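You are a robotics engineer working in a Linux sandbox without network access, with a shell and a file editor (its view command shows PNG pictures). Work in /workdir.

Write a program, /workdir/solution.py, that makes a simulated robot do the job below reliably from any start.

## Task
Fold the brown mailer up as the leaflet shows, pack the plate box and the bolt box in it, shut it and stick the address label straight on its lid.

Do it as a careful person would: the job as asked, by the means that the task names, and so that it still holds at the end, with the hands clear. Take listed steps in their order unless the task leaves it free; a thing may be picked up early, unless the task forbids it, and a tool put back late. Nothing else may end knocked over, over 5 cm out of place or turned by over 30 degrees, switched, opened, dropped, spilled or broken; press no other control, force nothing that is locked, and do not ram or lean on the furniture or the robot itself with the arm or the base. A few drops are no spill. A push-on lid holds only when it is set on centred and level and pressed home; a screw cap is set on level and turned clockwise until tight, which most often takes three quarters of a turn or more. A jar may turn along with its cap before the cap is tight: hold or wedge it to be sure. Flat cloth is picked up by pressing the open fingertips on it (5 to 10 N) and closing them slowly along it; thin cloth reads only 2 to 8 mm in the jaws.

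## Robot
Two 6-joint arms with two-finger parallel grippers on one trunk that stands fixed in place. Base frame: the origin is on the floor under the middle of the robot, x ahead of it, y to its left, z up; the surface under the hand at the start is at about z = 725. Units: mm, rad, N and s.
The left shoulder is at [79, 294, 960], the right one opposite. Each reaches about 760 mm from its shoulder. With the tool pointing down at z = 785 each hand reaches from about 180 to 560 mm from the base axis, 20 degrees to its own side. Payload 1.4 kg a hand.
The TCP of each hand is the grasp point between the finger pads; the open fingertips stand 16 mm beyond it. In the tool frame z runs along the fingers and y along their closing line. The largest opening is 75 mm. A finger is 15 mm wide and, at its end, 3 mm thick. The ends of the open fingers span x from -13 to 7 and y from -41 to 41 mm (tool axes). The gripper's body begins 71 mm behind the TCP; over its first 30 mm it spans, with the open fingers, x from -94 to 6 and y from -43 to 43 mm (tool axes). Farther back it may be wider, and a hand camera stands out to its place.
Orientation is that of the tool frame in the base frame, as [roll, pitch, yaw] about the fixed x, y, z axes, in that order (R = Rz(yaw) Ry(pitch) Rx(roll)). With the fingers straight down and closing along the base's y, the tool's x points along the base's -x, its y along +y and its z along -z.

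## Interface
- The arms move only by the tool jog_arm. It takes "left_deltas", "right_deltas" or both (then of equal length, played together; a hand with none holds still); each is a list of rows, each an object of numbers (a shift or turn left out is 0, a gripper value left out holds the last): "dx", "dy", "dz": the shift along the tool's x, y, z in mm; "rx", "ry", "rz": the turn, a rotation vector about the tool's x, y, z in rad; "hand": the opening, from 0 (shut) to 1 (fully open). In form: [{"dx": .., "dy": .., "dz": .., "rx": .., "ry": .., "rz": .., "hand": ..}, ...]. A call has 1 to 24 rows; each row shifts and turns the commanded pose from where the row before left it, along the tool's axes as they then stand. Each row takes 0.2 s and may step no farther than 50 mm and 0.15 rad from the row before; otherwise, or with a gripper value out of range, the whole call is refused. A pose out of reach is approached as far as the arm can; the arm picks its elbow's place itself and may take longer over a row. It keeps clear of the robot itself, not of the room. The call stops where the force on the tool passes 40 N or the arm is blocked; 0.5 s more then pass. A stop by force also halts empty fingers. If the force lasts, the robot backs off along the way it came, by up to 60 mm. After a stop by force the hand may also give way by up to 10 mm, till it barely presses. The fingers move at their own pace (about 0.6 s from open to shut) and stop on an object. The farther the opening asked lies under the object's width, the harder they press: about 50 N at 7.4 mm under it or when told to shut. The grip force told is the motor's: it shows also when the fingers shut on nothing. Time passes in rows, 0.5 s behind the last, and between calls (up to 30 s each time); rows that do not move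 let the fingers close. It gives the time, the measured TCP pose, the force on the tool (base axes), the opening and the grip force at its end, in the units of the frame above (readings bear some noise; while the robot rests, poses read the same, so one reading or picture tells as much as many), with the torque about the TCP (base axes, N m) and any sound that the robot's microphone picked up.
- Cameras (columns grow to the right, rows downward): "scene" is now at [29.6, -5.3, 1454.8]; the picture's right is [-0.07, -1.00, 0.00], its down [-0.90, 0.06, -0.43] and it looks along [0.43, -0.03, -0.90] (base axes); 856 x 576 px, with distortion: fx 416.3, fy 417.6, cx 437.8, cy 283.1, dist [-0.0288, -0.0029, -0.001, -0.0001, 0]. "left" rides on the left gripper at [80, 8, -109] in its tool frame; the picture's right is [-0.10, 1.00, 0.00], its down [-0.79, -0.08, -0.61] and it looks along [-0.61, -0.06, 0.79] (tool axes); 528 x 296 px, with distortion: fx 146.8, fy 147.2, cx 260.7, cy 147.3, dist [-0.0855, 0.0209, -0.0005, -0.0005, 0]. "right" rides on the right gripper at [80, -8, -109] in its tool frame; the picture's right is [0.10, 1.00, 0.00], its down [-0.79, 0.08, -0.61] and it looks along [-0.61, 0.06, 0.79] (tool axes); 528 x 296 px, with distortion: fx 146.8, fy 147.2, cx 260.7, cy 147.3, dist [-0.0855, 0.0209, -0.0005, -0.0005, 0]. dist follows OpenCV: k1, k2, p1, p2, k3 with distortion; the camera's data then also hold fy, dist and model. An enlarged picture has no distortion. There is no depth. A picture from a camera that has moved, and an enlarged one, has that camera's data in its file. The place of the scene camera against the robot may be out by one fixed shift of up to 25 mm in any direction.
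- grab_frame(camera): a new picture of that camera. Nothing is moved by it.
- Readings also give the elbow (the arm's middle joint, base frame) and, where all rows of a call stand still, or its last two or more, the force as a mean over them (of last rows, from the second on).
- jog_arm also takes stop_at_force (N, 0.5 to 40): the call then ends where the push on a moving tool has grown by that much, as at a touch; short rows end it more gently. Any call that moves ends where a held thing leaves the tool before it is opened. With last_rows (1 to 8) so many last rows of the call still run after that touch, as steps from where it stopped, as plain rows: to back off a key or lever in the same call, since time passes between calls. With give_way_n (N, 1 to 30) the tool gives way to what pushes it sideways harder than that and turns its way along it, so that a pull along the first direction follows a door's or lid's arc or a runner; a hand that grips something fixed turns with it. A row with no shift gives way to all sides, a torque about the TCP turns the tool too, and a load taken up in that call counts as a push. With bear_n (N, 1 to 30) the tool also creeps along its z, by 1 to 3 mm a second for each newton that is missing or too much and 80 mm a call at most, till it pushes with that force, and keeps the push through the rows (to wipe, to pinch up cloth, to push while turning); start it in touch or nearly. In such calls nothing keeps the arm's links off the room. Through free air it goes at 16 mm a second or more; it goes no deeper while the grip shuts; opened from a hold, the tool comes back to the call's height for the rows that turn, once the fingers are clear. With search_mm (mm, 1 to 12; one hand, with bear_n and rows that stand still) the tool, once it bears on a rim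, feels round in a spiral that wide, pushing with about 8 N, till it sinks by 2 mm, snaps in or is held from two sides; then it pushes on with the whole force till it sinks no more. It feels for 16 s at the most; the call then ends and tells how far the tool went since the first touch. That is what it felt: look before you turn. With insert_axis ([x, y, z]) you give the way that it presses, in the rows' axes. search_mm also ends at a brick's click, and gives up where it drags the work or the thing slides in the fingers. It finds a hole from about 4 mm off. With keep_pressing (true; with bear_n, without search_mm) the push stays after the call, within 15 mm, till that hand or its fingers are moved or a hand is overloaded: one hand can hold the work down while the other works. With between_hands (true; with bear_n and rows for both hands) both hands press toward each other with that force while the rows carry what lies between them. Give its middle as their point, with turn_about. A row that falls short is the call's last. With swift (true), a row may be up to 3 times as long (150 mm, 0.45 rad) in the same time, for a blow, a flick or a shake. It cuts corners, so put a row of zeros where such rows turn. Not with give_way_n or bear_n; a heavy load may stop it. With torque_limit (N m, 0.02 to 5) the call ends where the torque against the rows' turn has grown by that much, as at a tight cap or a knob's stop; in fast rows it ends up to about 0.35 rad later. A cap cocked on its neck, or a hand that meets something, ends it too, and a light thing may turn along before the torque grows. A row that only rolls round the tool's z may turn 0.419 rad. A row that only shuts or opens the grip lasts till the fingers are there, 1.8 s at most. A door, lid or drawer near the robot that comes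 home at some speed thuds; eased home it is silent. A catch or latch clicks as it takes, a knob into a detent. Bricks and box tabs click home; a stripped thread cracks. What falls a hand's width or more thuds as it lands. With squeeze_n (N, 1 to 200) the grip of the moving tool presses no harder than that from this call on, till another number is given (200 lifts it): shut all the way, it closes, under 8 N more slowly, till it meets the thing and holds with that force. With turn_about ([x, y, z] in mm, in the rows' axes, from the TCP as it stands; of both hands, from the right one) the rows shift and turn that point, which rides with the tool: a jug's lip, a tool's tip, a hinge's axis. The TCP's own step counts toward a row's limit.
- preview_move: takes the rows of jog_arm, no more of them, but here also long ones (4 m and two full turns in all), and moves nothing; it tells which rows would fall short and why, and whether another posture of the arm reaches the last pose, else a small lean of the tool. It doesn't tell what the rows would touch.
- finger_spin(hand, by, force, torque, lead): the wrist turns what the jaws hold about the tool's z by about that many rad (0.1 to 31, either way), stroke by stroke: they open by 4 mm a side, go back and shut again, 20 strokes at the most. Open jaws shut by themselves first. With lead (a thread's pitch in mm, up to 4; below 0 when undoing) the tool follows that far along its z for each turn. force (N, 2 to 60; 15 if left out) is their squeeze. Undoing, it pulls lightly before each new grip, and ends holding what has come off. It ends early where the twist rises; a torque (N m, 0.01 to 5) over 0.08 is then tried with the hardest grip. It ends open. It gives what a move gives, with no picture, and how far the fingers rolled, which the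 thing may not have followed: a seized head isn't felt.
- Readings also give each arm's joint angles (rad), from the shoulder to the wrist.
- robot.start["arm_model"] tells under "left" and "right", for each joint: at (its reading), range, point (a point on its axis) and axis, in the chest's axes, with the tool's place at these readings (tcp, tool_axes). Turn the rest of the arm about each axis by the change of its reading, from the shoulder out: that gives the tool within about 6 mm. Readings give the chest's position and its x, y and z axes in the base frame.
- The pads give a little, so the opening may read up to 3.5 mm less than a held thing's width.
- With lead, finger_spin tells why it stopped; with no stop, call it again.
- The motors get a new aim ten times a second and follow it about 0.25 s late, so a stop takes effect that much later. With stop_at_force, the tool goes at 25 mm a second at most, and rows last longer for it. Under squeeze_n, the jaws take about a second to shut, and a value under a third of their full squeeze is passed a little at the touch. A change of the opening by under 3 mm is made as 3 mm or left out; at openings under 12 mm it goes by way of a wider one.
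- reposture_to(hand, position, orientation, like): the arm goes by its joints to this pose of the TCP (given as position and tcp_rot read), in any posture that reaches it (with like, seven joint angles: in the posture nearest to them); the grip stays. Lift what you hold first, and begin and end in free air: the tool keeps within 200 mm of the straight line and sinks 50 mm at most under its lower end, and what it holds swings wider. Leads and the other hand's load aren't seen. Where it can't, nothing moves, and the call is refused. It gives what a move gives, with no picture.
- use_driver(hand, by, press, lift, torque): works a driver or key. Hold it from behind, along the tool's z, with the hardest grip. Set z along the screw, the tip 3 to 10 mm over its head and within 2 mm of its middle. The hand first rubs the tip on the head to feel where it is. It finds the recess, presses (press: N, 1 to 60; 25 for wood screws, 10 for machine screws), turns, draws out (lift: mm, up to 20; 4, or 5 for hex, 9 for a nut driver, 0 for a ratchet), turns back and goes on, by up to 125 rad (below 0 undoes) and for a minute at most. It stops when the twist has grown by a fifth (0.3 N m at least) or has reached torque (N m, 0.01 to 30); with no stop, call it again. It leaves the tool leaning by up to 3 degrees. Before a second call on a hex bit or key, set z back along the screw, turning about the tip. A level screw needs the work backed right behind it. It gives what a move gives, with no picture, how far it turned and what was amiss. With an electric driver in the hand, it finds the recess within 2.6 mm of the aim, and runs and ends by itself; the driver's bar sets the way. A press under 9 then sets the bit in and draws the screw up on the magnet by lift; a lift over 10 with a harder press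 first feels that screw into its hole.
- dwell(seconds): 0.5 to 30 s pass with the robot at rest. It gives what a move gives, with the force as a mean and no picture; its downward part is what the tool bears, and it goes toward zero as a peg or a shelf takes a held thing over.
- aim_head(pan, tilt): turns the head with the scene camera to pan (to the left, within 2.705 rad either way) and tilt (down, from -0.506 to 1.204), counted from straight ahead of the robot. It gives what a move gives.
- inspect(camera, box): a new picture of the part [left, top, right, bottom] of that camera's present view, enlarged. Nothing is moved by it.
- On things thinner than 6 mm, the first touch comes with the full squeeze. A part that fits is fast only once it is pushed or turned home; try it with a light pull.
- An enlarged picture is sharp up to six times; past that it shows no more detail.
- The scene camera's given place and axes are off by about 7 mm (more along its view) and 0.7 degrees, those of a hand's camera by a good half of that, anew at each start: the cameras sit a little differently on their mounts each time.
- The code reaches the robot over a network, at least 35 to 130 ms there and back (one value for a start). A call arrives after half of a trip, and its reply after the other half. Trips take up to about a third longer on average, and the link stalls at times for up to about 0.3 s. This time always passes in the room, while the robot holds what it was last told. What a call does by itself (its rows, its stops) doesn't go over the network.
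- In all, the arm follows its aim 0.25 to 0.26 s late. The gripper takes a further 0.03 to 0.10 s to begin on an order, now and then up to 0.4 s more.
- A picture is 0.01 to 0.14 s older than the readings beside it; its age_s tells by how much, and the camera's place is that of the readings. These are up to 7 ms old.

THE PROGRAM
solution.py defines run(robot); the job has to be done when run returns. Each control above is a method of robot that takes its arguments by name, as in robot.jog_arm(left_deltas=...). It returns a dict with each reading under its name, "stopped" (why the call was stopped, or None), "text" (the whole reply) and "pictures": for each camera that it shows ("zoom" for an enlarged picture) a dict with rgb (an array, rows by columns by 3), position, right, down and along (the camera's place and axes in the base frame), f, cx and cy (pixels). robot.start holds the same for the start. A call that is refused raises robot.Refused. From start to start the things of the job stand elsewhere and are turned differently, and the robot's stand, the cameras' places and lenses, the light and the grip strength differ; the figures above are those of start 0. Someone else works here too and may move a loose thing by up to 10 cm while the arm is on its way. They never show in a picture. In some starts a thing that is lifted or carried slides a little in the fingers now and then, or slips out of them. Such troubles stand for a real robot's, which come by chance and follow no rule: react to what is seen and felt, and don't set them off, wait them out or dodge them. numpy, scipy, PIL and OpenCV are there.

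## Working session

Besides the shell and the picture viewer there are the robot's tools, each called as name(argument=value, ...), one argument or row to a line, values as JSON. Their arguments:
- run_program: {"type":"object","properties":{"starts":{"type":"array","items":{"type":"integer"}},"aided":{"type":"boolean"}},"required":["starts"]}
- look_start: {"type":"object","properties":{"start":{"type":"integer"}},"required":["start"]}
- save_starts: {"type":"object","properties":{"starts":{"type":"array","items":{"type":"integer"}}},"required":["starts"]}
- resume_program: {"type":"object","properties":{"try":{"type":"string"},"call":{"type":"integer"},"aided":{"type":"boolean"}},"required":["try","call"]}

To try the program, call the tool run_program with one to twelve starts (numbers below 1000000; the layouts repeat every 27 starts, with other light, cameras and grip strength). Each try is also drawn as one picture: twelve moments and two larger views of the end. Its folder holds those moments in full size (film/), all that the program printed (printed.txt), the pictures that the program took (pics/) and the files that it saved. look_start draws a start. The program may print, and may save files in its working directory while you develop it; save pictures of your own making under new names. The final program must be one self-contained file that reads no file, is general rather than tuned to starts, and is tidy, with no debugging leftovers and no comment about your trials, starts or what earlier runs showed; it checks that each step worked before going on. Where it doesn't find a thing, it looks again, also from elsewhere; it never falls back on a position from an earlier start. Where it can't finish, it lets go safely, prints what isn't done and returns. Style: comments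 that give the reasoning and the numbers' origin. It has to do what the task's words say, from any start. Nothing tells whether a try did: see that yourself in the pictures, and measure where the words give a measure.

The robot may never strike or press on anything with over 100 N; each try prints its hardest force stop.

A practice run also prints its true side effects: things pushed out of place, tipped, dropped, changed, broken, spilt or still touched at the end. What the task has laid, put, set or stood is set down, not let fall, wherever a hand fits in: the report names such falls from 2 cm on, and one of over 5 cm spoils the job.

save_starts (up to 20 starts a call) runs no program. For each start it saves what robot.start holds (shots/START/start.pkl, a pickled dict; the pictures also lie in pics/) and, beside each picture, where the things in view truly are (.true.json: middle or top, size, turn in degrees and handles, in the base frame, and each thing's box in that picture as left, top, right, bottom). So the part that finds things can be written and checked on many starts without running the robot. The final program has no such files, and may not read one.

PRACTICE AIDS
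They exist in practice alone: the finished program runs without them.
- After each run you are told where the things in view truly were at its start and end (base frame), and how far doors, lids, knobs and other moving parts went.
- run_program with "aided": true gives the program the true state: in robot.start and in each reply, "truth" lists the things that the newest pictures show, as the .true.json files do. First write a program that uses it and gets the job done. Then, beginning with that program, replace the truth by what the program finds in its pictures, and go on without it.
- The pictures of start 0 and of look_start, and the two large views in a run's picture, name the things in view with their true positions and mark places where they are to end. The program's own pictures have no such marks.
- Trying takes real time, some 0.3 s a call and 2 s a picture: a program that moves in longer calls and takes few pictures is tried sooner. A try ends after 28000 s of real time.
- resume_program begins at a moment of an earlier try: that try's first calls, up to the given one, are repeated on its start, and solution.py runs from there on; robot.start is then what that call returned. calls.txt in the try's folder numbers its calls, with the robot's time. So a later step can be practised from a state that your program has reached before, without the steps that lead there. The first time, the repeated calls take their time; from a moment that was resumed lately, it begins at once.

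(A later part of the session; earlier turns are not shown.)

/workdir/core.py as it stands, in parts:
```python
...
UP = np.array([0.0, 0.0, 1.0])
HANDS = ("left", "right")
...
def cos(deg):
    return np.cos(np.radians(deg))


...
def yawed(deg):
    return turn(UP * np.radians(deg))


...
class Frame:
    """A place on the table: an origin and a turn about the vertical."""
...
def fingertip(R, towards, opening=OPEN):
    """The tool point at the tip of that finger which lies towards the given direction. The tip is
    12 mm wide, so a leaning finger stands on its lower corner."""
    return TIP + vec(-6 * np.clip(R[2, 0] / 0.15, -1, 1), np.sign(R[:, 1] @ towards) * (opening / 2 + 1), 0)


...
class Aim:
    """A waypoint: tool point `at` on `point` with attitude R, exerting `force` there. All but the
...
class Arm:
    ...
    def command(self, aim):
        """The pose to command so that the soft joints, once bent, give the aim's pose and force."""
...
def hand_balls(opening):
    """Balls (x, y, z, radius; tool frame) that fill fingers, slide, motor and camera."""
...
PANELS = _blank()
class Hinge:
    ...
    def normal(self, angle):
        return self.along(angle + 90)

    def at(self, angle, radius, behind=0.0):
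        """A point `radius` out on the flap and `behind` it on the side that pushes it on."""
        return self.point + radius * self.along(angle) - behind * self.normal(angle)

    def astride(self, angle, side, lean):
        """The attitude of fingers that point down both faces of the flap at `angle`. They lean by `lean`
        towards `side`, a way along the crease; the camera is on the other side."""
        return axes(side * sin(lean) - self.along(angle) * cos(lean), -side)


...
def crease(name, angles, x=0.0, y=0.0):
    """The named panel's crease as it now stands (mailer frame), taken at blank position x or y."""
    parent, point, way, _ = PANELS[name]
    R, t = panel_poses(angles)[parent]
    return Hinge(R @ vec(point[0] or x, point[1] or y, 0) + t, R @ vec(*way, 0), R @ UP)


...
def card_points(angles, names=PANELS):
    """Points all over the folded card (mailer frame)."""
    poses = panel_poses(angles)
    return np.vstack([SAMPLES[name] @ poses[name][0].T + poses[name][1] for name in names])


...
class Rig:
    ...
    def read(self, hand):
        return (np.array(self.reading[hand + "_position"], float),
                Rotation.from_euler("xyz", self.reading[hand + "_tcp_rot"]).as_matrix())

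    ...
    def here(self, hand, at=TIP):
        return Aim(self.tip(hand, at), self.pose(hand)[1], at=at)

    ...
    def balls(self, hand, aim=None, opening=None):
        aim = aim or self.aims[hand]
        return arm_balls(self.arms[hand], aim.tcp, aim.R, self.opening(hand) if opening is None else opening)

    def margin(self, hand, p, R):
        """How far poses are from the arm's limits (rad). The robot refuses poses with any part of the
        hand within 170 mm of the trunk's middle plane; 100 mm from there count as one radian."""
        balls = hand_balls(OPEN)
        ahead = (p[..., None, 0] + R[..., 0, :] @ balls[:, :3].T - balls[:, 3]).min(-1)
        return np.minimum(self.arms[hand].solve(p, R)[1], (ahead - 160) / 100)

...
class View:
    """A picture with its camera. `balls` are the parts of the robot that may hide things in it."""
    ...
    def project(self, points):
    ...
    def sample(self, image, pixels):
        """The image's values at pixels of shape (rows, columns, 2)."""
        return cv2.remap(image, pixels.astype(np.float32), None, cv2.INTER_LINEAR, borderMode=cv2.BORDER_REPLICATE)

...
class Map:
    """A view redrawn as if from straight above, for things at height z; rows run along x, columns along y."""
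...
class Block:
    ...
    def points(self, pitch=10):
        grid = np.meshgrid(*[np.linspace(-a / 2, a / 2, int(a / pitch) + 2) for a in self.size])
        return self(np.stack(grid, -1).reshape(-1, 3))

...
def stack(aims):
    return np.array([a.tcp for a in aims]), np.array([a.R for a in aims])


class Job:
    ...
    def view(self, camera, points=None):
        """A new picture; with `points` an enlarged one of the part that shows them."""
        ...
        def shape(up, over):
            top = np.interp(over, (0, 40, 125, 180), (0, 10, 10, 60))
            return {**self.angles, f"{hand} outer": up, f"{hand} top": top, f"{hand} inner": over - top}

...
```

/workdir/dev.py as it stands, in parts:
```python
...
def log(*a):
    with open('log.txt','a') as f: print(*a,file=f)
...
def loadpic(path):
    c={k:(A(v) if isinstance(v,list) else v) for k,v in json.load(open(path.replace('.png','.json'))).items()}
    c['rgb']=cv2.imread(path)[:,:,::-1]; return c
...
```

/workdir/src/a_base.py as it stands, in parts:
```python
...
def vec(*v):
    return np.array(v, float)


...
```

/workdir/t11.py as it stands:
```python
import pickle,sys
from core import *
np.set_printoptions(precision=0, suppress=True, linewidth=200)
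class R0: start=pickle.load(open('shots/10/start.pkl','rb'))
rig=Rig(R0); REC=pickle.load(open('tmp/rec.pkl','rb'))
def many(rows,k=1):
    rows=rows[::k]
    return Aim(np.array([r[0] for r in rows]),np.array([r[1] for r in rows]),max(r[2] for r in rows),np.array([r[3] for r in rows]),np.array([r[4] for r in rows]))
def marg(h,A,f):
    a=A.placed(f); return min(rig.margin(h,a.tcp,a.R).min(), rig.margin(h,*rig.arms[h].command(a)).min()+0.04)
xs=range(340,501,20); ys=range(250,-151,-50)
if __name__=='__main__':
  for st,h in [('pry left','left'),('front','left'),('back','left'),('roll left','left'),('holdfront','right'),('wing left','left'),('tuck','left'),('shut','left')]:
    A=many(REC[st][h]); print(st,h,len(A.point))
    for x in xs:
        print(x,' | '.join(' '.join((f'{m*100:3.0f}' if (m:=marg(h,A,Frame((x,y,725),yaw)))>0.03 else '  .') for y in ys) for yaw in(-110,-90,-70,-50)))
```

View /workdir/tmp/s.jpg

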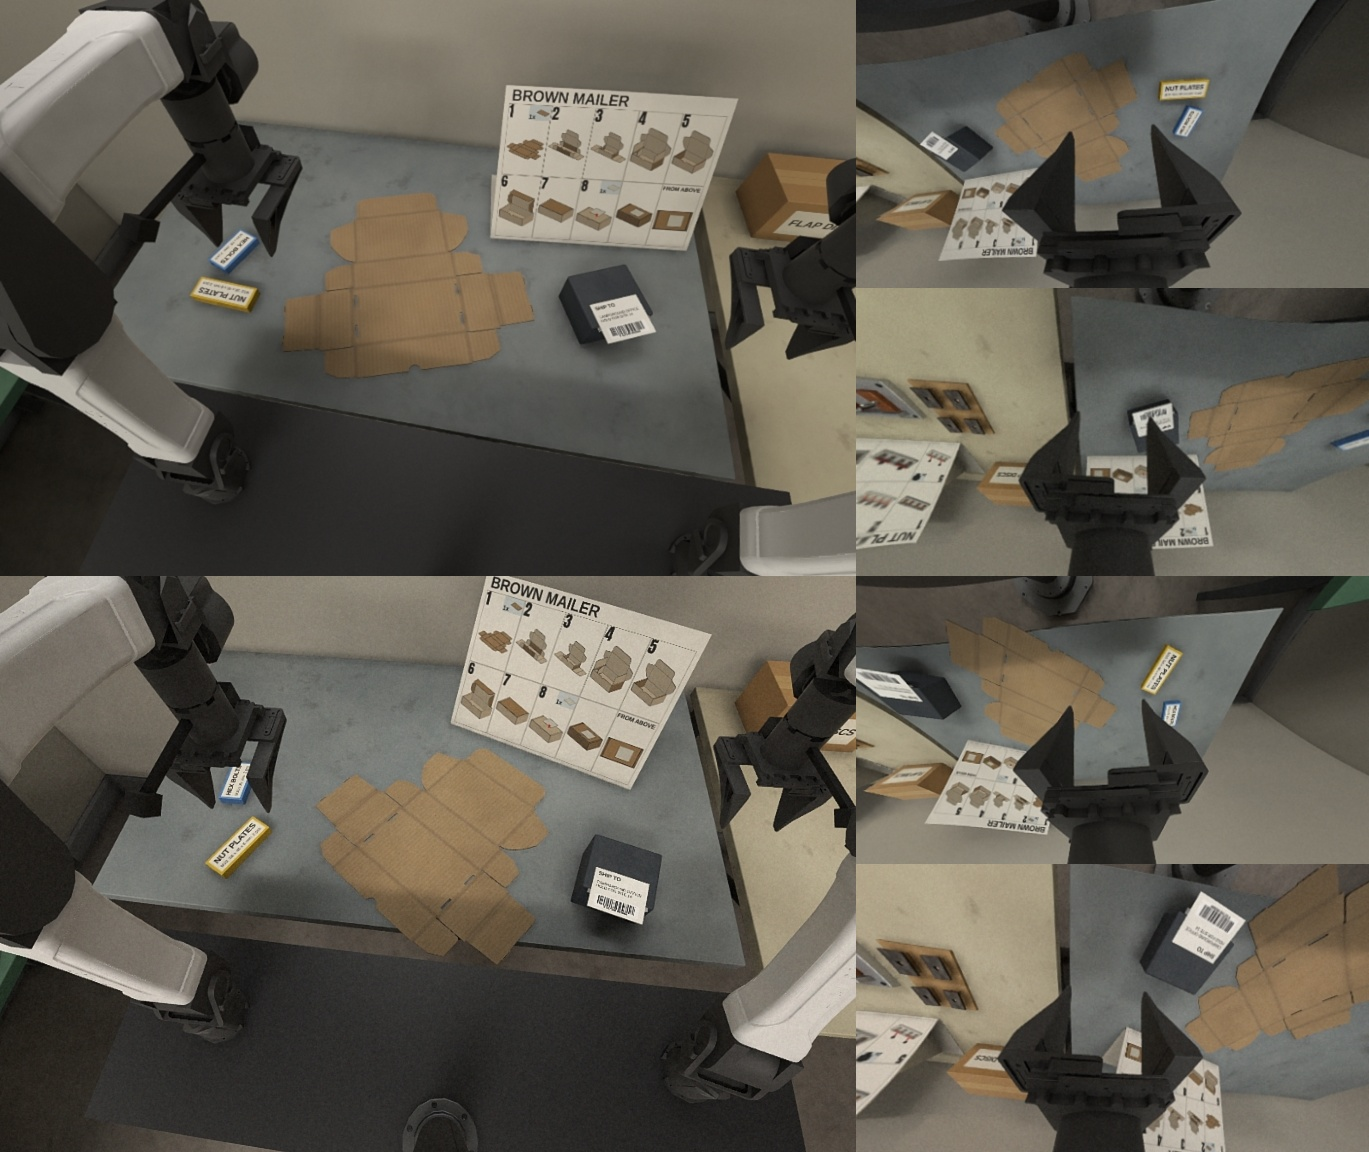

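View /workdir/runs/047_start10/pics/003_scene.png

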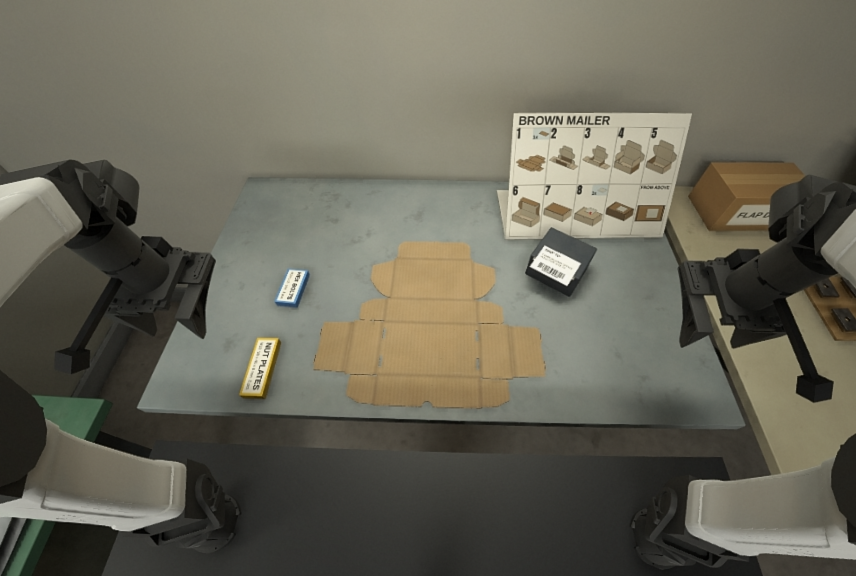

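```bash
cd /workdir && python3 - <<'EOF'
import pickle,numpy as np
for n in range(27):
    s=pickle.load(open(f'shots/{n}/start.pkl','rb'))
    print(n,np.round(s['left_position']),np.round(s['right_position']),s['head pan, tilt'],np.round(s['pictures']['scene']['position']))
EOF
```

```text
0 [386. 179. 941.] [ 384. -190.  940.] [-0.068, 1.124] [  30.   -5. 1455.]
1 [337. 207. 940.] [325. -73. 940.] [-0.105, 1.079] [  34.   -8. 1458.]
2 [ 307.  249. 1009.] [323. -68. 941.] [0.101, 1.068] [  35.    8. 1459.]
3 [311. 118. 995.] [ 304. -138.  984.] [-0.115, 1.14] [  28.   -9. 1454.]
4 [159. 539. 971.] [273.   4. 940.] [0.29, 1.066] [  32.   23. 1459.]
5 [305. 306. 996.] [ 393. -409.  937.] [0.11, 1.096] [  32.    9. 1457.]
6 [ 310.  249. 1012.] [271. -32. 940.] [0.065, 1.019] [  40.    6. 1463.]
7 [371. 411. 940.] [270. -37. 940.] [0.201, 1.042] [  36.   17. 1461.]
8 [187. 626. 961.] [272.  10. 940.] [0.466, 0.955] [  36.   41. 1469.]
9 [ 267.   52. 1005.] [ 345. -190.  940.] [-0.106, 1.091] [  33.   -8. 1457.]
10 [367. 294. 940.] [266. -58. 977.] [0.035, 0.951] [  46.    3. 1469.]
11 [310. 294. 940.] [271. -27. 963.] [0.236, 1.028] [  37.   20. 1462.]
12 [332. 216. 993.] [ 266.  -74. 1016.] [0.169, 1.052] [  36.   14. 1460.]
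13 [322. 424. 987.] [272.   1. 940.] [0.274, 1.11] [  28.   21. 1456.]
14 [286. 329. 983.] [272.   7. 940.] [0.187, 1.044] [  36.   16. 1461.]
15 [ 291.  400. 1013.] [272.  24. 940.] [0.244, 1.098] [  30.   19. 1457.]
16 [ 318.  316. 1023.] [ 313. -361.  966.] [0.166, 1.031] [  38.   14. 1462.]
17 [227. 504. 977.] [268. -46. 940.] [0.033, 1.119] [  30.    2. 1455.]
18 [330. 253. 940.] [270. -41. 940.] [-0.066, 1.056] [  36.   -6. 1460.]
19 [370. 137. 941.] [ 309. -125.  993.] [-0.105, 1.016] [  40.   -9. 1464.]
20 [ 297.  152. 1008.] [ 313. -116.  970.] [-0.08, 1.065] [  35.   -6. 1459.]
21 [352. 331. 940.] [271. -33. 940.] [0.29, 1.157] [  23.   21. 1452.]
22 [285. 571. 941.] [323. -84. 941.] [0.176, 1.143] [  27.   13. 1453.]
23 [318. 297. 940.] [271. -22. 940.] [-0.005, 0.866] [  53.   -0. 1477.]
24 [246. 597. 965.] [272. -38. 941.] [0.353, 0.892] [  45.   33. 1475.]
25 [303. 252. 940.] [272. -10. 940.] [0.309, 0.976] [  40.   27. 1467.]
26 [226. 323. 999.] [271.  -5. 940.] [0.354, 1.091] [  28.   27. 1457.]
```

```bash
cd /workdir && cat >> src/e_things.py <<'EOF'


def locate_edge(view, z):
    """The table's near edge, as a frame whose x points onto the table: the line along which the picture
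    most often darkens towards the robot."""
    across, along = np.meshgrid(np.arange(120, 380, 3.0), np.arange(-450, 600, 10.0), indexing="ij")
    best = (-np.inf,)
    for yaw in np.arange(-20, 20.1, 1):
        frame = Frame((0, 0, z), yaw)
        light = view.sample(view.light, view.project(frame(np.stack([across, along, 0 * along], -1))))
        # The table is at least half as bright at its edge as 150 mm farther in; the floor below it is not.
        score = (np.clip(light[4:] - light[:-4], 0, 0.3) * (light[4:] > np.median(light[-10:], 0) - 0.5)).mean(1)
        best = max(best, (score.max(), Frame(frame(across[score.argmax() + 2, 0], 0, 0), yaw)), key=lambda b: b[0])
    return best[1]


def locate_leaflet(view, z):
    """Points on a fence round the leaflet, which is the one large white thing on the table."""
    chart = Map(view, z, 5)
    white = np.log(chart.rgb.min(-1) + 20)
    plain = chart.middle & (chart.warm < np.percentile(chart.warm[chart.middle], 35) + 0.03)
    mask = (white > np.median(white[plain]) + 0.1) & (chart.warm > np.median(chart.warm[plain]) + 0.015) & chart.seen & (chart.points[..., 0] > 550)
    mask = cv2.morphologyEx(mask.astype(np.uint8), cv2.MORPH_CLOSE, np.ones((5, 5)))
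    outlines = [o for o in cv2.findContours(mask, cv2.RETR_EXTERNAL, cv2.CHAIN_APPROX_NONE)[0] if cv2.contourArea(o) > 600]
    cells = np.vstack([np.zeros((0, 2), int)] + [o[::2, 0] for o in outlines])
    return np.vstack([chart.points[cells[:, 1], cells[:, 0]] + height * UP for height in (0, 40, 80)])
EOF
cat src/[a-y]_*.py > core.py; cat > t13.py <<'EOF'
import pickle,sys,glob,json
from core import *
import dev
tiles=[]
def tile(view,tag):
    e=locate_edge(view,725); L=locate_leaflet(view,725); m=Map(view,725,4.6)
    im=np.ascontiguousarray((255*(m.rgb/255)**.7).astype('uint8')[::-1,::-1,::-1]); H,W=im.shape[:2]
    px=lambda p:(int(W-1-(p[1]-Map.LOW[1])/m.cell),int(H-1-(p[0]-Map.LOW[0])/m.cell))
    cv2.line(im,px(e(0,-700,0)),px(e(0,800,0)),(0,0,255),1)
    for p in L: cv2.circle(im,px(p),1,(0,160,0),-1)
    cv2.putText(im,f'{tag} {e.origin[0]/cos(e.yaw)**2:.0f} {e.yaw:.0f}',(5,16),0,0.5,(0,255,255),2); tiles.append(im)
if len(sys.argv)==1:
  for n in range(27):
    class R0: start=pickle.load(open(f'shots/{n}/start.pkl','rb'))
    job=Job(R0); rig=job.rig
    b=[rig.balls(h,rig.here(h)) for h in HANDS]; b=np.vstack([x[0] for x in b]),np.concatenate([x[1] for x in b])
    tile(View(R0.start['pictures']['scene'],b),n)
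for f in sys.argv[1:] or ['runs/047_start10/pics/003_scene.png']:
    tile(View(dev.loadpic(f),(np.zeros((1,3)),np.ones(1))),f[5:16])
tiles+=[tiles[0]*0]*(-len(tiles)%4)
cv2.imwrite('tmp/s.jpg',np.vstack([np.hstack(tiles[i:i+4]) for i in range(0,len(tiles),4)]))
EOF
python3 t13.py
```

```text
(no output)
```

View /workdir/tmp/s.jpg

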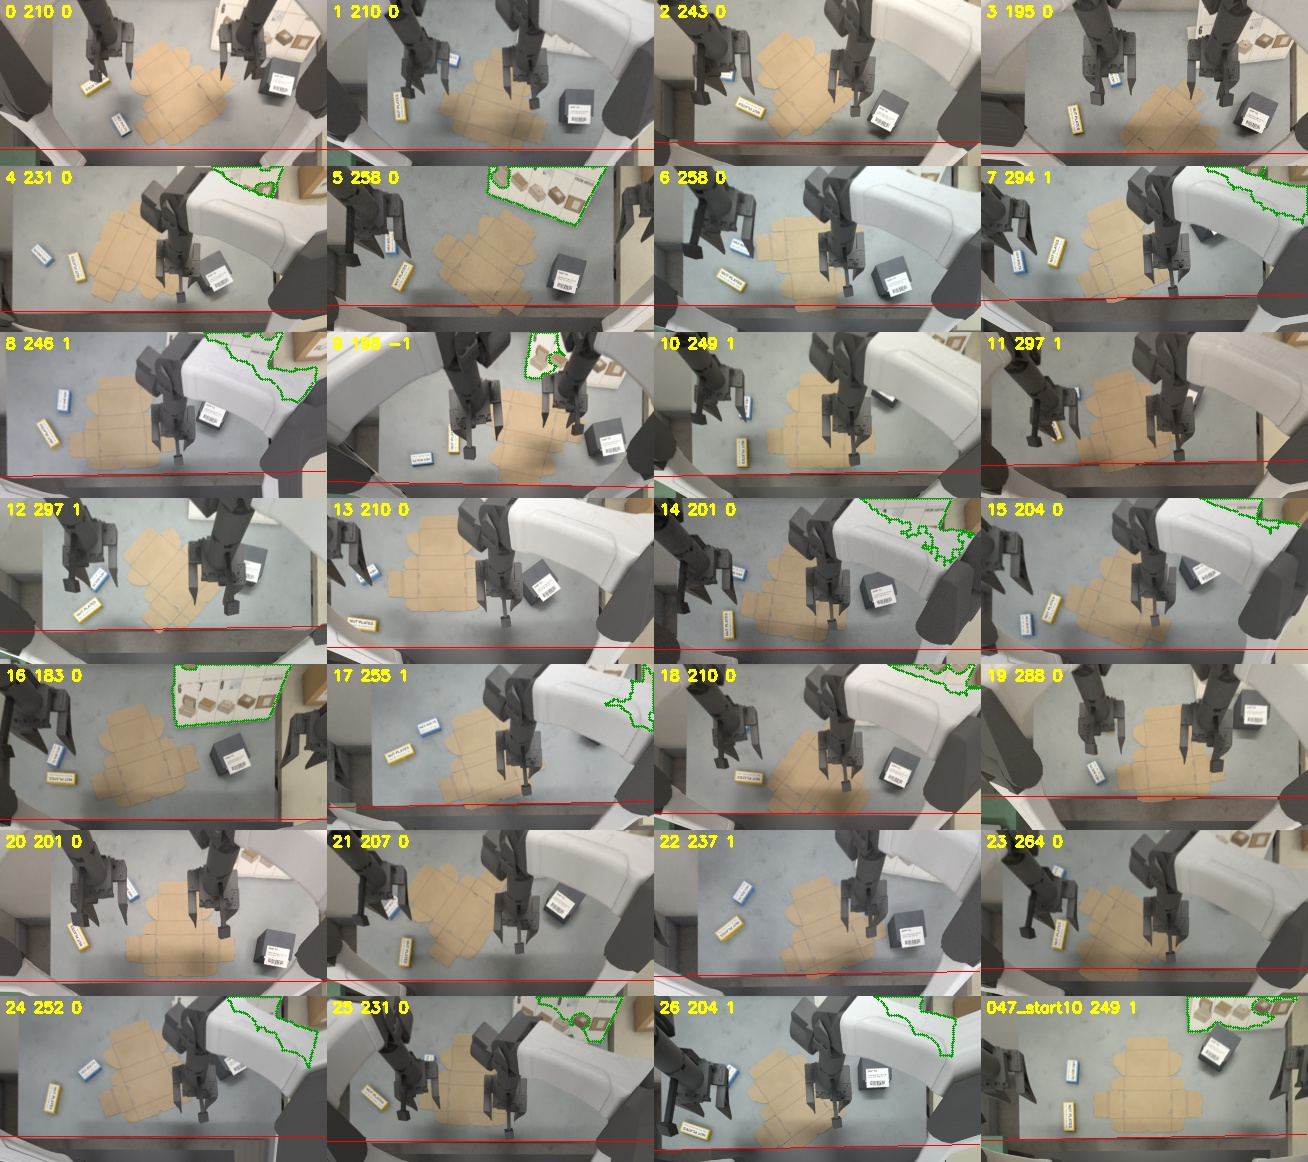

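```bash
cd /workdir && cat > t14.py <<'EOF'
import pickle,sys,glob,json
from core import *
import dev
tiles=[]
for n in (0,3,9,12,19,20,23,25,16):
    v=View(dev.loadpic(f'shots/{n}/pics/000_scene.png'),(np.zeros((1,3)),np.ones(1))); m=Map(v,725,4)
    plain = m.middle & (m.warm < np.percentile(m.warm[m.middle], 35) + 0.02)&(m.rgb.min(-1)>70)
    w=m.warm-np.median(m.warm[plain]); l=np.log(m.rgb.min(-1)+20); l-=np.median(l[plain])
    f=lambda a,s:cv2.applyColorMap(np.clip(128+a/s*128,0,255).astype('uint8')[::-1,::-1][:110,110:],cv2.COLORMAP_JET)
    tiles.append(np.hstack([f(w,.06),f(l,.4)]))
cv2.imwrite('tmp/s.jpg',np.vstack([np.hstack(tiles[i:i+3]) for i in range(0,9,3)]))
EOF
python3 t14.py
```

```text
(no output)
```

View /workdir/tmp/s.jpg

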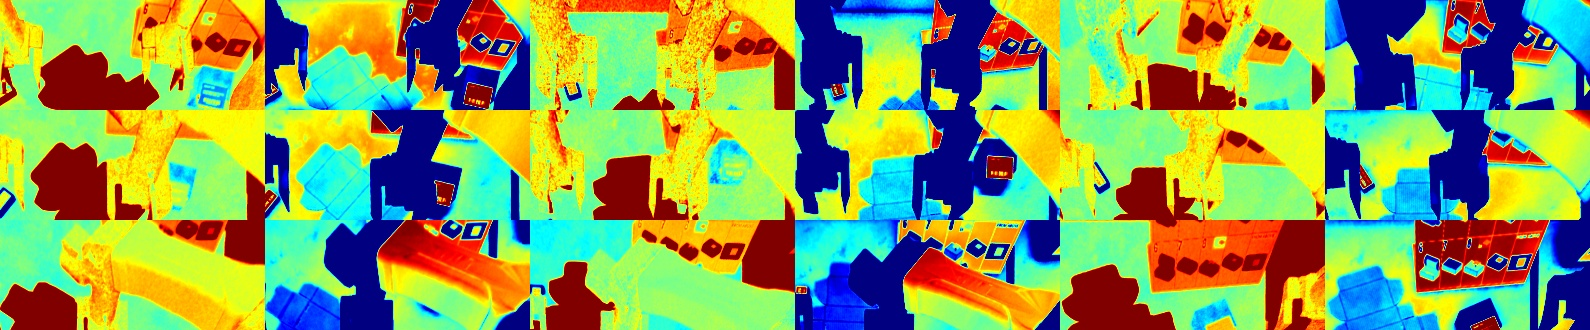

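```bash
cd /workdir && python3 - <<'EOF'
s=open('src/e_things.py').read()
s=s[:s.index("def locate_edge")]+'''def locate_edge(view, z):
    """The x of the table's near edge: there the picture darkens towards the robot over most of its width."""
    x, y = np.meshgrid(np.arange(120, 380, 3.0), np.arange(-450, 600, 10.0), indexing="ij")
    light = view.sample(view.light, view.project(np.stack([x, y, 0 * x + z], -1)))
    # Other such lines belong to the floor and the robot's stand, which are much darker than the table.
    score = (np.clip(light[4:] - light[:-4], 0, 0.3) * (light[4:] > np.median(light[-10:], 0) - 0.5)).mean(1)
    return x[score.argmax() + 2, 0]


def locate_leaflet(view, z):
    """Points on a fence round the leaflet. It is brighter than the table, and between table and card in hue."""
    chart = Map(view, z, 5)
    plain = chart.middle & (chart.warm < np.percentile(chart.warm[chart.middle], 35) + 0.03)
    warm, white = [image - np.median(image[plain]) for image in (chart.warm, chart.rgb.min(-1))]
    mask = ((warm > 0.012) & (warm < 0.07) & (white > 0) & chart.seen & (chart.points[..., 0] > 550)).astype(np.uint8)
    mask = cv2.morphologyEx(cv2.morphologyEx(mask, cv2.MORPH_CLOSE, np.ones((3, 3))), cv2.MORPH_OPEN, np.ones((3, 3)))
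    outlines = [o for o in cv2.findContours(mask, cv2.RETR_EXTERNAL, cv2.CHAIN_APPROX_NONE)[0] if cv2.contourArea(o) > 300]
    cells = np.vstack([np.zeros((0, 2), int)] + [o[::2, 0] for o in outlines])
    return np.vstack([chart.points[cells[:, 1], cells[:, 0]] + height * UP for height in (0, 40, 80)])
'''
open('src/e_things.py','w').write(s)
s=open('t13.py').read()
s=s.replace("px(e(0,-700,0)),px(e(0,800,0))","px((e,-700)),px((e,800))").replace("{e.origin[0]/cos(e.yaw)**2:.0f} {e.yaw:.0f}","{e:.0f}")
open('t13.py','w').write(s)
EOF
cat src/[a-y]_*.py > core.py
cat > t15.py <<'EOF'
from t11 import *
hand='left'; s=-1
G=np.array([(x,y,w) for x in range(390,481,15) for y in range(-100,251,25) for w in range(-110,-49,10)])
FR=np.array([yawed(w) for w in G[:,2]]); FO=np.c_[G[:,:2],np.full(len(G),725.)]
def vol(aims):
    m=9
    for a in aims:
        b=Aim(FO+FR@a.point,FR@a.R,a.opening,FR@a.force,a.at)
        m=np.minimum(m,np.minimum(rig.margin(hand,b.tcp,b.R),rig.margin(hand,*rig.arms[hand].command(b))+.04))
    return m
def grip(angle,lean,bend,force=0.0, opening=0, radius=22, under=None,y=192):
    wall, wing = crease("back", {}), crease(f"{hand} wing", {"back": angle}, y=y)
    R = wing.astride(bend, wall.along(angle), lean)
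    point = wing.at(bend, radius, 2) if under is None else wing.at(0, radius, -under)
    return Aim(point, R, opening, force * wall.normal(angle), fingertip(R, -wing.normal(bend), opening))
def free(a,shape):
    B=hand_balls(a.opening); c=a.tcp+B[:,:3]@a.R.T; far=np.linalg.norm(c-a.point,axis=1)>30
    t=cKDTree(card_points(shape,[n for n in PANELS if n!='left wing']))
    return min((t.query(c)[0]-B[:,3])[far].min(),(c[:,2]-B[:,3])[far].min())
if __name__=='__main__':
  sh={'front':96,'left front ear':-43,'right front ear':-43,'left top':10,'left inner':10}
  leans=range(-60,61,15)
  print('lean',*[f'{l:7d}' for l in leans])
  for angle in (0,40,84,115,142):
    for bend in (-10,5,24,35):
        if angle==0 and bend<20: continue
        row=[]
        for lean in leans:
            aims=[grip(angle,lean,bend,2.6)] if angle else [grip(0,lean,bend,0,50,68,4),grip(0,lean,bend,0,0,24,5)]
            row.append(f'{(vol(aims)>.1).mean()*100:3.0f}/{min(free(a,{**sh,"back":angle}) for a in aims):3.0f}')
        print(f'{angle:3d} {bend:3d}',*row)
EOF
python3 t15.py
```

```text
lean     -60     -45     -30     -15       0      15      30      45      60
  0  24   0/-41   0/-27   7/-15  19/ -4  35/  5  53/  6  64/  3  70/ -2  57/-14
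  0  35   0/-40   1/-21   7/ -4  20/ 10  36/ 13  53/ 15  72/ 14  85/ 10  73/-14
 40 -10   1/ -6   5/ 13  10/ 26   7/ 13   0/-10   0/-29   0/-41   0/-47   0/-62
 40   5   3/ -5  11/ 13  21/ 26  34/ 36  27/ 22   6/-10   0/-20   0/-34   0/-40
 40  24   6/-11  18/ 11  35/ 27  51/ 36  67/ 40  69/ 11  29/ -4   3/-18   0/-34
 40  35   8/-10  22/ 10  40/ 27  58/ 36  76/ 44  89/ 33  54/ 12   7/-10   0/-31
 84 -10  54/ -6  53/ 13  49/ 26  39/ 36   2/ 27   0/ -6   0/-32   0/-48   0/-53
 84   5  68/ -5  71/ 13  69/ 26  64/ 36  10/ 16   0/-16   0/-29   0/-46   0/-53
 84  24  85/-12  92/ 11  93/ 27  89/ 36  30/ 15   0/-15   0/-25   0/-44   0/-52
 84  35  92/ -8  98/ 10  99/ 27  95/ 36  37/ 16   0/-10   0/-24   0/-43   0/-51
115 -10  84/ -6  73/ 13  58/ 26  41/ 36   9/ 22   0/  0   0/-21   0/-39   0/-48
115   5  93/ -5  84/ 13  67/ 26  40/ 36   0/  8   0/-11   0/-32   0/-46   0/-50
115  24  93/-12  87/ 11  66/ 27  14/ 16   0/-11   0/-29   0/-47   0/-55   0/-67
115  35  90/ -8  84/ 10  59/ 27   0/  0   0/-14   0/-38   0/-54   0/-60   0/-78
142 -10  47/ -6  36/ 13  29/ 26  16/ 36   7/ 17   0/-10   0/-11   0/-27   0/-36
142   5  45/ -5  32/ 13  17/ 26   5/ 23   0/  0   0/-19   0/-33   0/-40   0/-50
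142  24  36/-12  11/ 11   0/  3   0/-22   0/-41   0/-54   0/-59   0/-75   0/-90
142  35  23/ -8   3/  7   0/-22   0/-45   0/-63   0/-72   0/-79   0/-99   0/-109
```

```bash
cd /workdir && cat > t16.py <<'EOF'
from t15 import *
def show(m):
    M=m.reshape(7,15,7)
    for i,x in enumerate(range(390,481,15)):
        if i%2==0: print(x,' | '.join(''.join(f'{v*100:3.0f}' if v>.08 else '  .' for v in M[i,::-2,k]) for k in range(0,7)))
def prof(L,B,y=192,over=142):
    g=lambda a,*r,**k: grip(a,np.interp(a,(0,20,85,125),L),np.interp(a,(0,70,142),B),*r,**k,y=y)
    return [g(0,0,50,76,30),g(0,0,50,68,4),g(0,0,0,24,5)]+[g(a,2.6) for a in np.linspace(10,over,8)]
for L,B in [((14,10,-22,-27),(24,24,-10)),((28,22,-25,-42),(28,24,-10)),((30,22,-25,-45),(33,24,-20)),((30,22,-25,-45),(33,24,-30))]:
    m=vol(prof(L,B)); print(L,B,(m>.1).mean()); show(m)
EOF
python3 t16.py
```

```text
(14, 10, -22, -27) (24, 24, -10) 0.18231292517006803
390   .  .  .  .  .  .  .  . |   .  .  .  .  .  .  .  . |   .  .  .  .  . 21 24 34 |   .  .  .  9  .  . 13 23 |   .  .  .  .  .  .  .  . |   .  .  .  .  .  .  .  . |   .  .  .  .  .  .  .  .
420   .  .  .  .  .  .  .  . |   .  .  .  .  .  .  .  . |   .  .  .  .  .  . 20 13 |   .  .  . 16 13 15 23 33 |   .  .  .  .  .  . 15 16 |   .  .  .  .  .  .  .  . |   .  .  .  .  .  .  .  .
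450   .  .  .  .  .  .  .  . |   .  .  .  .  .  .  .  . |   .  .  .  .  .  .  .  . |   .  .  .  . 25 27 34 41 |   .  . 16  9 10 17 24 34 |   .  .  .  .  . 11 15 15 |   .  .  .  .  .  .  .  .
480   .  .  .  .  .  .  .  . |   .  .  .  .  .  .  .  . |   .  .  .  .  .  .  .  . |   .  .  .  .  . 16 24 19 |   .  . 26 21 22 28 33 41 |  10 14  .  8 12 20 31 43 |   .  .  .  . 11 21 21 21
(28, 22, -25, -42) (28, 24, -10) 0.26666666666666666
390   .  .  .  .  .  .  .  . |   .  .  .  .  . 28 33 42 |   .  .  . 11  8 12 22 35 |   .  .  .  .  .  .  .  . |   .  .  .  .  .  .  .  . |   .  .  .  .  .  .  .  . |   .  .  .  .  .  .  .  .
420   .  .  .  .  .  .  .  . |   .  .  .  .  . 18 19  . |   .  .  . 13 20 24 32 44 |   .  . 10  .  . 15 27 31 |   .  .  .  .  .  .  .  . |   .  .  .  .  .  .  .  . |   .  .  .  .  .  .  .  .
450   .  .  .  .  .  .  .  . |   .  .  .  .  .  .  .  . |   .  .  . 14 33 35 43 54 |   .  . 21 16 18 25 37 51 |   . 10  .  . 12 23 31 31 |   .  .  .  .  9  9  9  9 |   .  .  .  .  .  .  .  .
480   .  .  .  .  .  .  .  . |   .  .  .  .  .  .  .  . |   .  .  .  .  . 10  .  . |   .  . 24 29 30 37 47 60 |   9 21 15 16 23 33 46 60 |  12  .  . 12 23 37 38 38 |   .  .  . 17 23 19 18 20
(30, 22, -25, -45) (33, 24, -20) 0.3292517006802721
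390   .  .  .  .  .  .  .  . |   .  .  .  .  . 17 33 46 |   .  .  .  . 16 21 31 42 |   .  .  .  .  .  9 10 10 |   .  .  .  .  .  .  .  . |   .  .  .  .  .  .  .  . |   .  .  .  .  .  .  .  .
420   .  .  .  .  .  .  .  . |   .  .  .  .  . 13 29 16 |   .  .  .  . 23 32 41 53 |   .  .  . 13 16 24 37 40 |   .  .  .  . 11 12 13 13 |   .  .  .  .  .  .  .  . |   .  .  .  .  .  .  .  .
450   .  .  .  .  .  .  .  . |   .  .  .  .  .  .  .  . |   .  .  .  . 20 37 49 59 |   .  .  . 25 27 35 46 60 |   . 15 12 14 21 33 42 42 |   9  .  . 11 21 22 22 22 |   .  .  .  .  .  .  .  .
480   .  .  .  .  .  .  .  . |   .  .  .  .  .  .  .  . |   .  .  .  . 18 27 21  . |   .  .  9 29 39 46 56 70 |   . 18 24 25 32 42 56 66 |  20 14 15 22 33 47 45 46 |   8  9 15 26 30 26 26 28
(30, 22, -25, -45) (33, 24, -30) 0.3687074829931973
390   .  .  .  .  .  .  .  . |   .  .  .  .  .  . 16 29 |   .  .  .  .  9 28 41 50 |   .  .  . 12 15 21 22 23 |   .  .  .  .  .  .  .  . |   .  .  .  .  .  .  .  . |   .  .  .  .  .  .  .  .
420   .  .  .  .  .  .  .  . |   .  .  .  .  .  . 11 16 |   .  .  .  .  . 23 37 48 |   .  .  . 14 26 34 46 52 |   .  . 12 13 21 26 26 26 |   .  .  .  .  .  .  .  . |   .  .  .  .  .  .  .  .
450   .  .  .  .  .  .  .  . |   .  .  .  .  .  .  .  . |   .  .  .  .  . 19 33 43 |   .  .  . 13 31 45 56 65 |   .  . 22 24 31 42 55 55 |   . 14 14 21 32 35 35 35 |   8  8 14 21 21 16 16 19
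480   .  .  .  .  .  .  .  . |   .  .  .  .  .  .  .  . |   .  .  .  .  . 16 21  . |   .  .  . 11 28 41 52 61 |   .  . 21 36 42 52 65 66 |   9 25 26 31 42 47 45 46 |  19 19 24 35 30 26 26 28
```

```bash
cd /workdir && cat > t17.py <<'EOF'
from t15 import *
import t15
def show(m):
    M=m.reshape(7,15,7)
    for i,x in enumerate(range(390,481,15)):
        if i%2==0: print(x,' | '.join(''.join(f'{v*100:3.0f}' if v>.08 else '  .' for v in M[i,::-2,k]) for k in range(0,7)))
def pry(h,side,lean,roll=44): return [Aim(h.at(0,-9),R,68,-23*UP,fingertip(R,-h.flat,60)) for R in (h.astride(88+a,side,lean) for a in (0,roll/2,roll))]
for lean in (35,42):
    print('wing',lean); show(vol(pry(crease('left wing',{},y=195),vec(0,1,0),lean)))
t15.hand='right'
print('left wing by right'); show(vol(pry(crease('left wing',{},y=195),vec(0,1,0),42)))
t15.hand='left'
for lean in (28,35,42):
    print('front',lean); show(vol(pry(crease('front',{},x=-45),vec(1,0,0),lean)))
for lean in (15,28,40):
    print('side',lean); show(vol(pry(crease('left inner',{}),vec(0,1,0),lean)))
EOF
python3 t17.py
```

```text
wing 35
390  93 93 89 80 59  .  .  . |  95 89 83 77 56  .  .  . |  87 81 75 71 55  .  .  . |  80 74 69 66 56  .  .  . |  73 68 65 63 58  .  .  . |  68 64 62 62 45  .  .  . |  64 62 62 54 32  .  .  .
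420  80 80 78 63  .  .  .  . |  86 85 79 63  .  .  .  . |  88 82 76 61  .  .  .  . |  80 75 70 60  .  .  .  . |  73 69 65 61  .  .  .  . |  68 64 63 60  .  .  .  . |  64 62 62 44 18  .  .  .
450  24 26 17  .  .  .  .  . |  56 63 54  .  .  .  .  . |  77 73 49  .  .  .  .  . |  78 74 47  .  .  .  .  . |  73 69 47  .  .  .  .  . |  68 65 48  .  .  .  .  . |  64 62 51 10  .  .  .  .
480   .  .  .  .  .  .  .  . |   .  .  .  .  .  .  .  . |  30 21  .  .  .  .  .  . |  40 18  .  .  .  .  .  . |  37 16  .  .  .  .  .  . |  36 16  .  .  .  .  .  . |  36 17  .  .  .  .  .  .
wing 42
390  98 98 94 87 78 55  .  . | 102 94 87 80 75 56  .  . |  92 85 78 72 67 57  .  . |  83 76 69 64 60 55  .  . |  74 68 62 59 56 51  .  . |  67 61 58 55 55 41  .  . |  57 54 54 55 49 22  .  .
420  88 88 85 77 66  .  .  . |  93 91 86 79 68  .  .  . |  93 86 79 73 68  .  .  . |  83 76 70 65 61  .  .  . |  75 68 63 59 57  .  .  . |  67 62 58 56 55  .  .  . |  61 57 55 55 40  .  .  .
450  75 75 73 61 17  .  .  . |  81 81 75 67 17  .  .  . |  84 82 77 69 18  .  .  . |  84 77 71 66 18  .  .  . |  75 69 64 60 16  .  .  . |  67 62 58 56 11  .  .  . |  60 57 55 55  9  .  .  .
480  17 20 13  .  .  .  .  . |  52 59 55 13  .  .  .  . |  73 69 55 13  .  .  .  . |  74 71 56 14  .  .  .  . |  75 69 57 13  .  .  .  . |  67 62 56 10  .  .  .  . |  60 57 52  .  .  .  .  .
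left wing by right
390   .  .  .  .  .  .  . 27 |   .  .  .  .  .  .  . 37 |   .  .  .  .  .  .  . 53 |   .  .  .  .  .  .  . 74 |   .  .  .  .  .  . 26 79 |   .  .  .  .  .  . 57 85 |   .  .  .  .  .  . 76 79
420   .  .  .  .  .  .  .  . |   .  .  .  .  .  .  .  . |   .  .  .  .  .  .  .  . |   .  .  .  .  .  .  . 25 |   .  .  .  .  .  .  . 56 |   .  .  .  .  .  . 13 76 |   .  .  .  .  .  . 53 78
450   .  .  .  .  .  .  .  . |   .  .  .  .  .  .  .  . |   .  .  .  .  .  .  .  . |   .  .  .  .  .  .  .  . |   .  .  .  .  .  .  .  . |   .  .  .  .  .  .  . 43 |   .  .  .  .  .  .  8 66
480   .  .  .  .  .  .  .  . |   .  .  .  .  .  .  .  . |   .  .  .  .  .  .  .  . |   .  .  .  .  .  .  .  . |   .  .  .  .  .  .  .  . |   .  .  .  .  .  .  .  . |   .  .  .  .  .  .  . 13
front 28
390   .  .  .  .  .  .  .  . |   . 11 13 15 15 12  .  . |  16 22 27 24 24 25 27 29 |  21 15 12 11 13 15 18 20 |   .  .  .  .  8 11 14 17 |   .  .  .  .  .  .  .  . |   .  .  .  .  .  .  .  .
420   .  .  .  .  .  .  .  . |   .  .  .  .  .  .  .  . |   . 11 15 19 21 22 18  . |  17 25 32 38 39 41 43 45 |  32 31 30 31 34 36 39 41 |   .  . 10 14 18 21 24 27 |   .  .  .  .  .  . 10 13
450   .  .  .  .  .  .  .  . |   .  .  .  .  .  .  .  . |   .  .  .  .  .  .  .  . |   . 14 21 27 32 35 34  . |  22 32 42 52 59 62 64 66 |  35 35 37 40 43 46 50 53 |  17 19 22 26 30 33 36 39
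480   .  .  .  .  .  .  .  . |   .  .  .  .  .  .  .  . |   .  .  .  .  .  .  .  . |   .  .  . 11 15 14  .  . |  10 21 30 39 46 52 50  . |  31 44 57 66 68 68 70 72 |  44 46 48 52 55 59 62 65
front 35
390   .  .  .  .  .  .  .  . |   .  8 13 16 19 21 20 14 |  14 21 27 21 19 18 20 21 |  23 13  .  .  .  .  8 11 |   .  .  .  .  .  .  .  . |   .  .  .  .  .  .  .  . |   .  .  .  .  .  .  .  .
420   .  .  .  .  .  .  .  . |   .  .  .  .  .  .  .  . |   . 11 18 24 30 35 38 37 |  18 28 34 30 30 31 33 35 |  25 18 15 16 20 24 27 30 |   .  .  .  .  .  .  9 12 |   .  .  .  .  .  .  .  .
450   .  .  .  .  .  .  .  . |   .  .  .  .  .  .  .  . |   .  .  . 10 15 18 17  . |   . 17 27 36 46 54 58 59 |  26 39 42 43 45 49 52 54 |  19 17 17 21 25 29 33 37 |   .  .  .  . 11 15 19 22
480   .  .  .  .  .  .  .  . |   .  .  .  .  .  .  .  . |   .  .  .  .  .  .  .  . |   .  . 14 23 31 37 36  . |  15 28 41 54 63 62 62 64 |  40 44 44 46 50 54 58 61 |  24 24 27 31 35 40 44 47
front 42
390   .  .  .  .  .  .  .  . |   .  . 12 18 23 29 31 30 |   . 20 30 21 15 13 13 15 |  26 15  .  .  .  .  .  . |   .  .  .  .  .  .  .  . |   .  .  .  .  .  .  .  . |   .  .  .  .  .  .  .  .
420   .  .  .  .  .  .  .  . |   .  .  .  .  9 13 14  . |   . 10 19 29 39 40 39 39 |  17 30 32 25 23 23 24 26 |  20  8  .  .  .  9 13 18 |   .  .  .  .  .  .  .  . |   .  .  .  .  .  .  .  .
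450   .  .  .  .  .  .  .  . |   .  .  .  .  .  .  .  . |   .  .  . 16 24 32 39 31 |   . 20 33 46 49 49 49 51 |  29 35 29 27 29 33 37 41 |   .  .  .  .  . 12 17 22 |   .  .  .  .  .  .  .  .
480   .  .  .  .  .  .  .  . |   .  .  .  .  .  .  .  . |   .  .  .  .  . 12  .  . |   .  . 21 33 46 56 55 56 |  20 36 53 54 55 56 58 61 |  33 28 26 28 32 36 41 46 |   .  .  . 12 17 22 27 31
side 15
390  86 89 87 82 79 77 77 59 |  74 80 81 78 77 77 64 40 |  60 62 65 64 62 61 47 24 |  36 34 32 29 27 26 26 10 |   .  .  .  .  .  .  .  . |   .  .  .  .  .  .  .  . |   .  .  .  .  .  .  .  .
420  96 94 88 83 80 78 77 36 |  92 86 82 79 77 77 60 30 |  85 80 78 77 77 64 42 15 |  63 61 59 57 55 47 27  . |  34 32 29 27 25 25 15  . |  10  .  .  .  .  .  .  . |   .  .  .  .  .  .  .  .
450  86 93 89 84 81 79 70  . |  92 86 82 79 77 77 53  . |  85 81 78 77 77 58 35  . |  79 77 77 77 61 41 18  . |  61 59 57 55 45 27  .  . |  37 34 32 30 29 16  .  . |  18 15 12 11 11  .  .  .
480  65 81 86 85 82 79 20  . |  90 87 83 80 78 69 15  . |  85 81 78 77 72 50  9  . |  79 77 77 73 54 33  .  . |  77 77 72 55 37 18  .  . |  64 61 55 40 24  .  .  . |  45 42 40 28 14  .  .  .
side 28
390  50 56 64 70 75 77 73 71 |  32 37 40 43 47 47 48 49 |  10 12 15 12 10 10 11 13 |   .  .  .  .  .  .  .  . |   .  .  .  .  .  .  .  . |   .  .  .  .  .  .  .  . |   .  .  .  .  .  .  .  .
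420  76 77 82 90 84 79 75 72 |  58 65 67 70 74 72 69 68 |  38 39 42 39 38 37 38 40 |  16 12  8  .  .  .  . 10 |   .  .  .  .  .  .  .  . |   .  .  .  .  .  .  .  . |   .  .  .  .  .  .  .  .
450  89 91 95 92 86 80 76 73 |  85 87 88 82 76 73 70 69 |  65 67 69 67 65 65 65 54 |  42 38 35 33 32 32 34 26 |  13  9  .  .  .  . 10  . |   .  .  .  .  .  .  .  . |   .  .  .  .  .  .  .  .
480  99105101 94 87 82 78 75 |  99 97 89 83 78 74 71 69 |  93 86 79 74 71 69 68 45 |  68 65 62 60 59 60 49 15 |  39 36 33 32 32 33 23  . |  16 13 11 11 13 16  .  . |   .  .  .  .  .  .  .  .
side 40
390  20 27 33 35 39 45 47 49 |   .  .  .  .  .  .  . 11 |   .  .  .  .  .  .  .  . |   .  .  .  .  .  .  .  . |   .  .  .  .  .  .  .  . |   .  .  .  .  .  .  .  . |   .  .  .  .  .  .  .  .
420  46 52 59 61 65 70 74 72 |  25 27 28 31 33 33 34 36 |   .  .  .  .  .  .  .  . |   .  .  .  .  .  .  .  . |   .  .  .  .  .  .  .  . |   .  .  .  .  .  .  .  . |   .  .  .  .  .  .  .  .
450  69 71 74 80 89 87 80 74 |  51 53 54 58 60 59 60 62 |  25 26 27 24 22 23 25 29 |   .  .  .  .  .  .  .  . |   .  .  .  .  .  .  .  . |   .  .  .  .  .  .  .  . |   .  .  .  .  .  .  .  .
480  78 79 84 92 97 89 82 77 |  77 79 81 84 82 75 70 66 |  52 52 54 51 49 49 51 54 |  29 24 20 17 17 19 23 27 |   .  .  .  .  .  .  .  8 |   .  .  .  .  .  .  .  . |   .  .  .  .  .  .  .  .
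```

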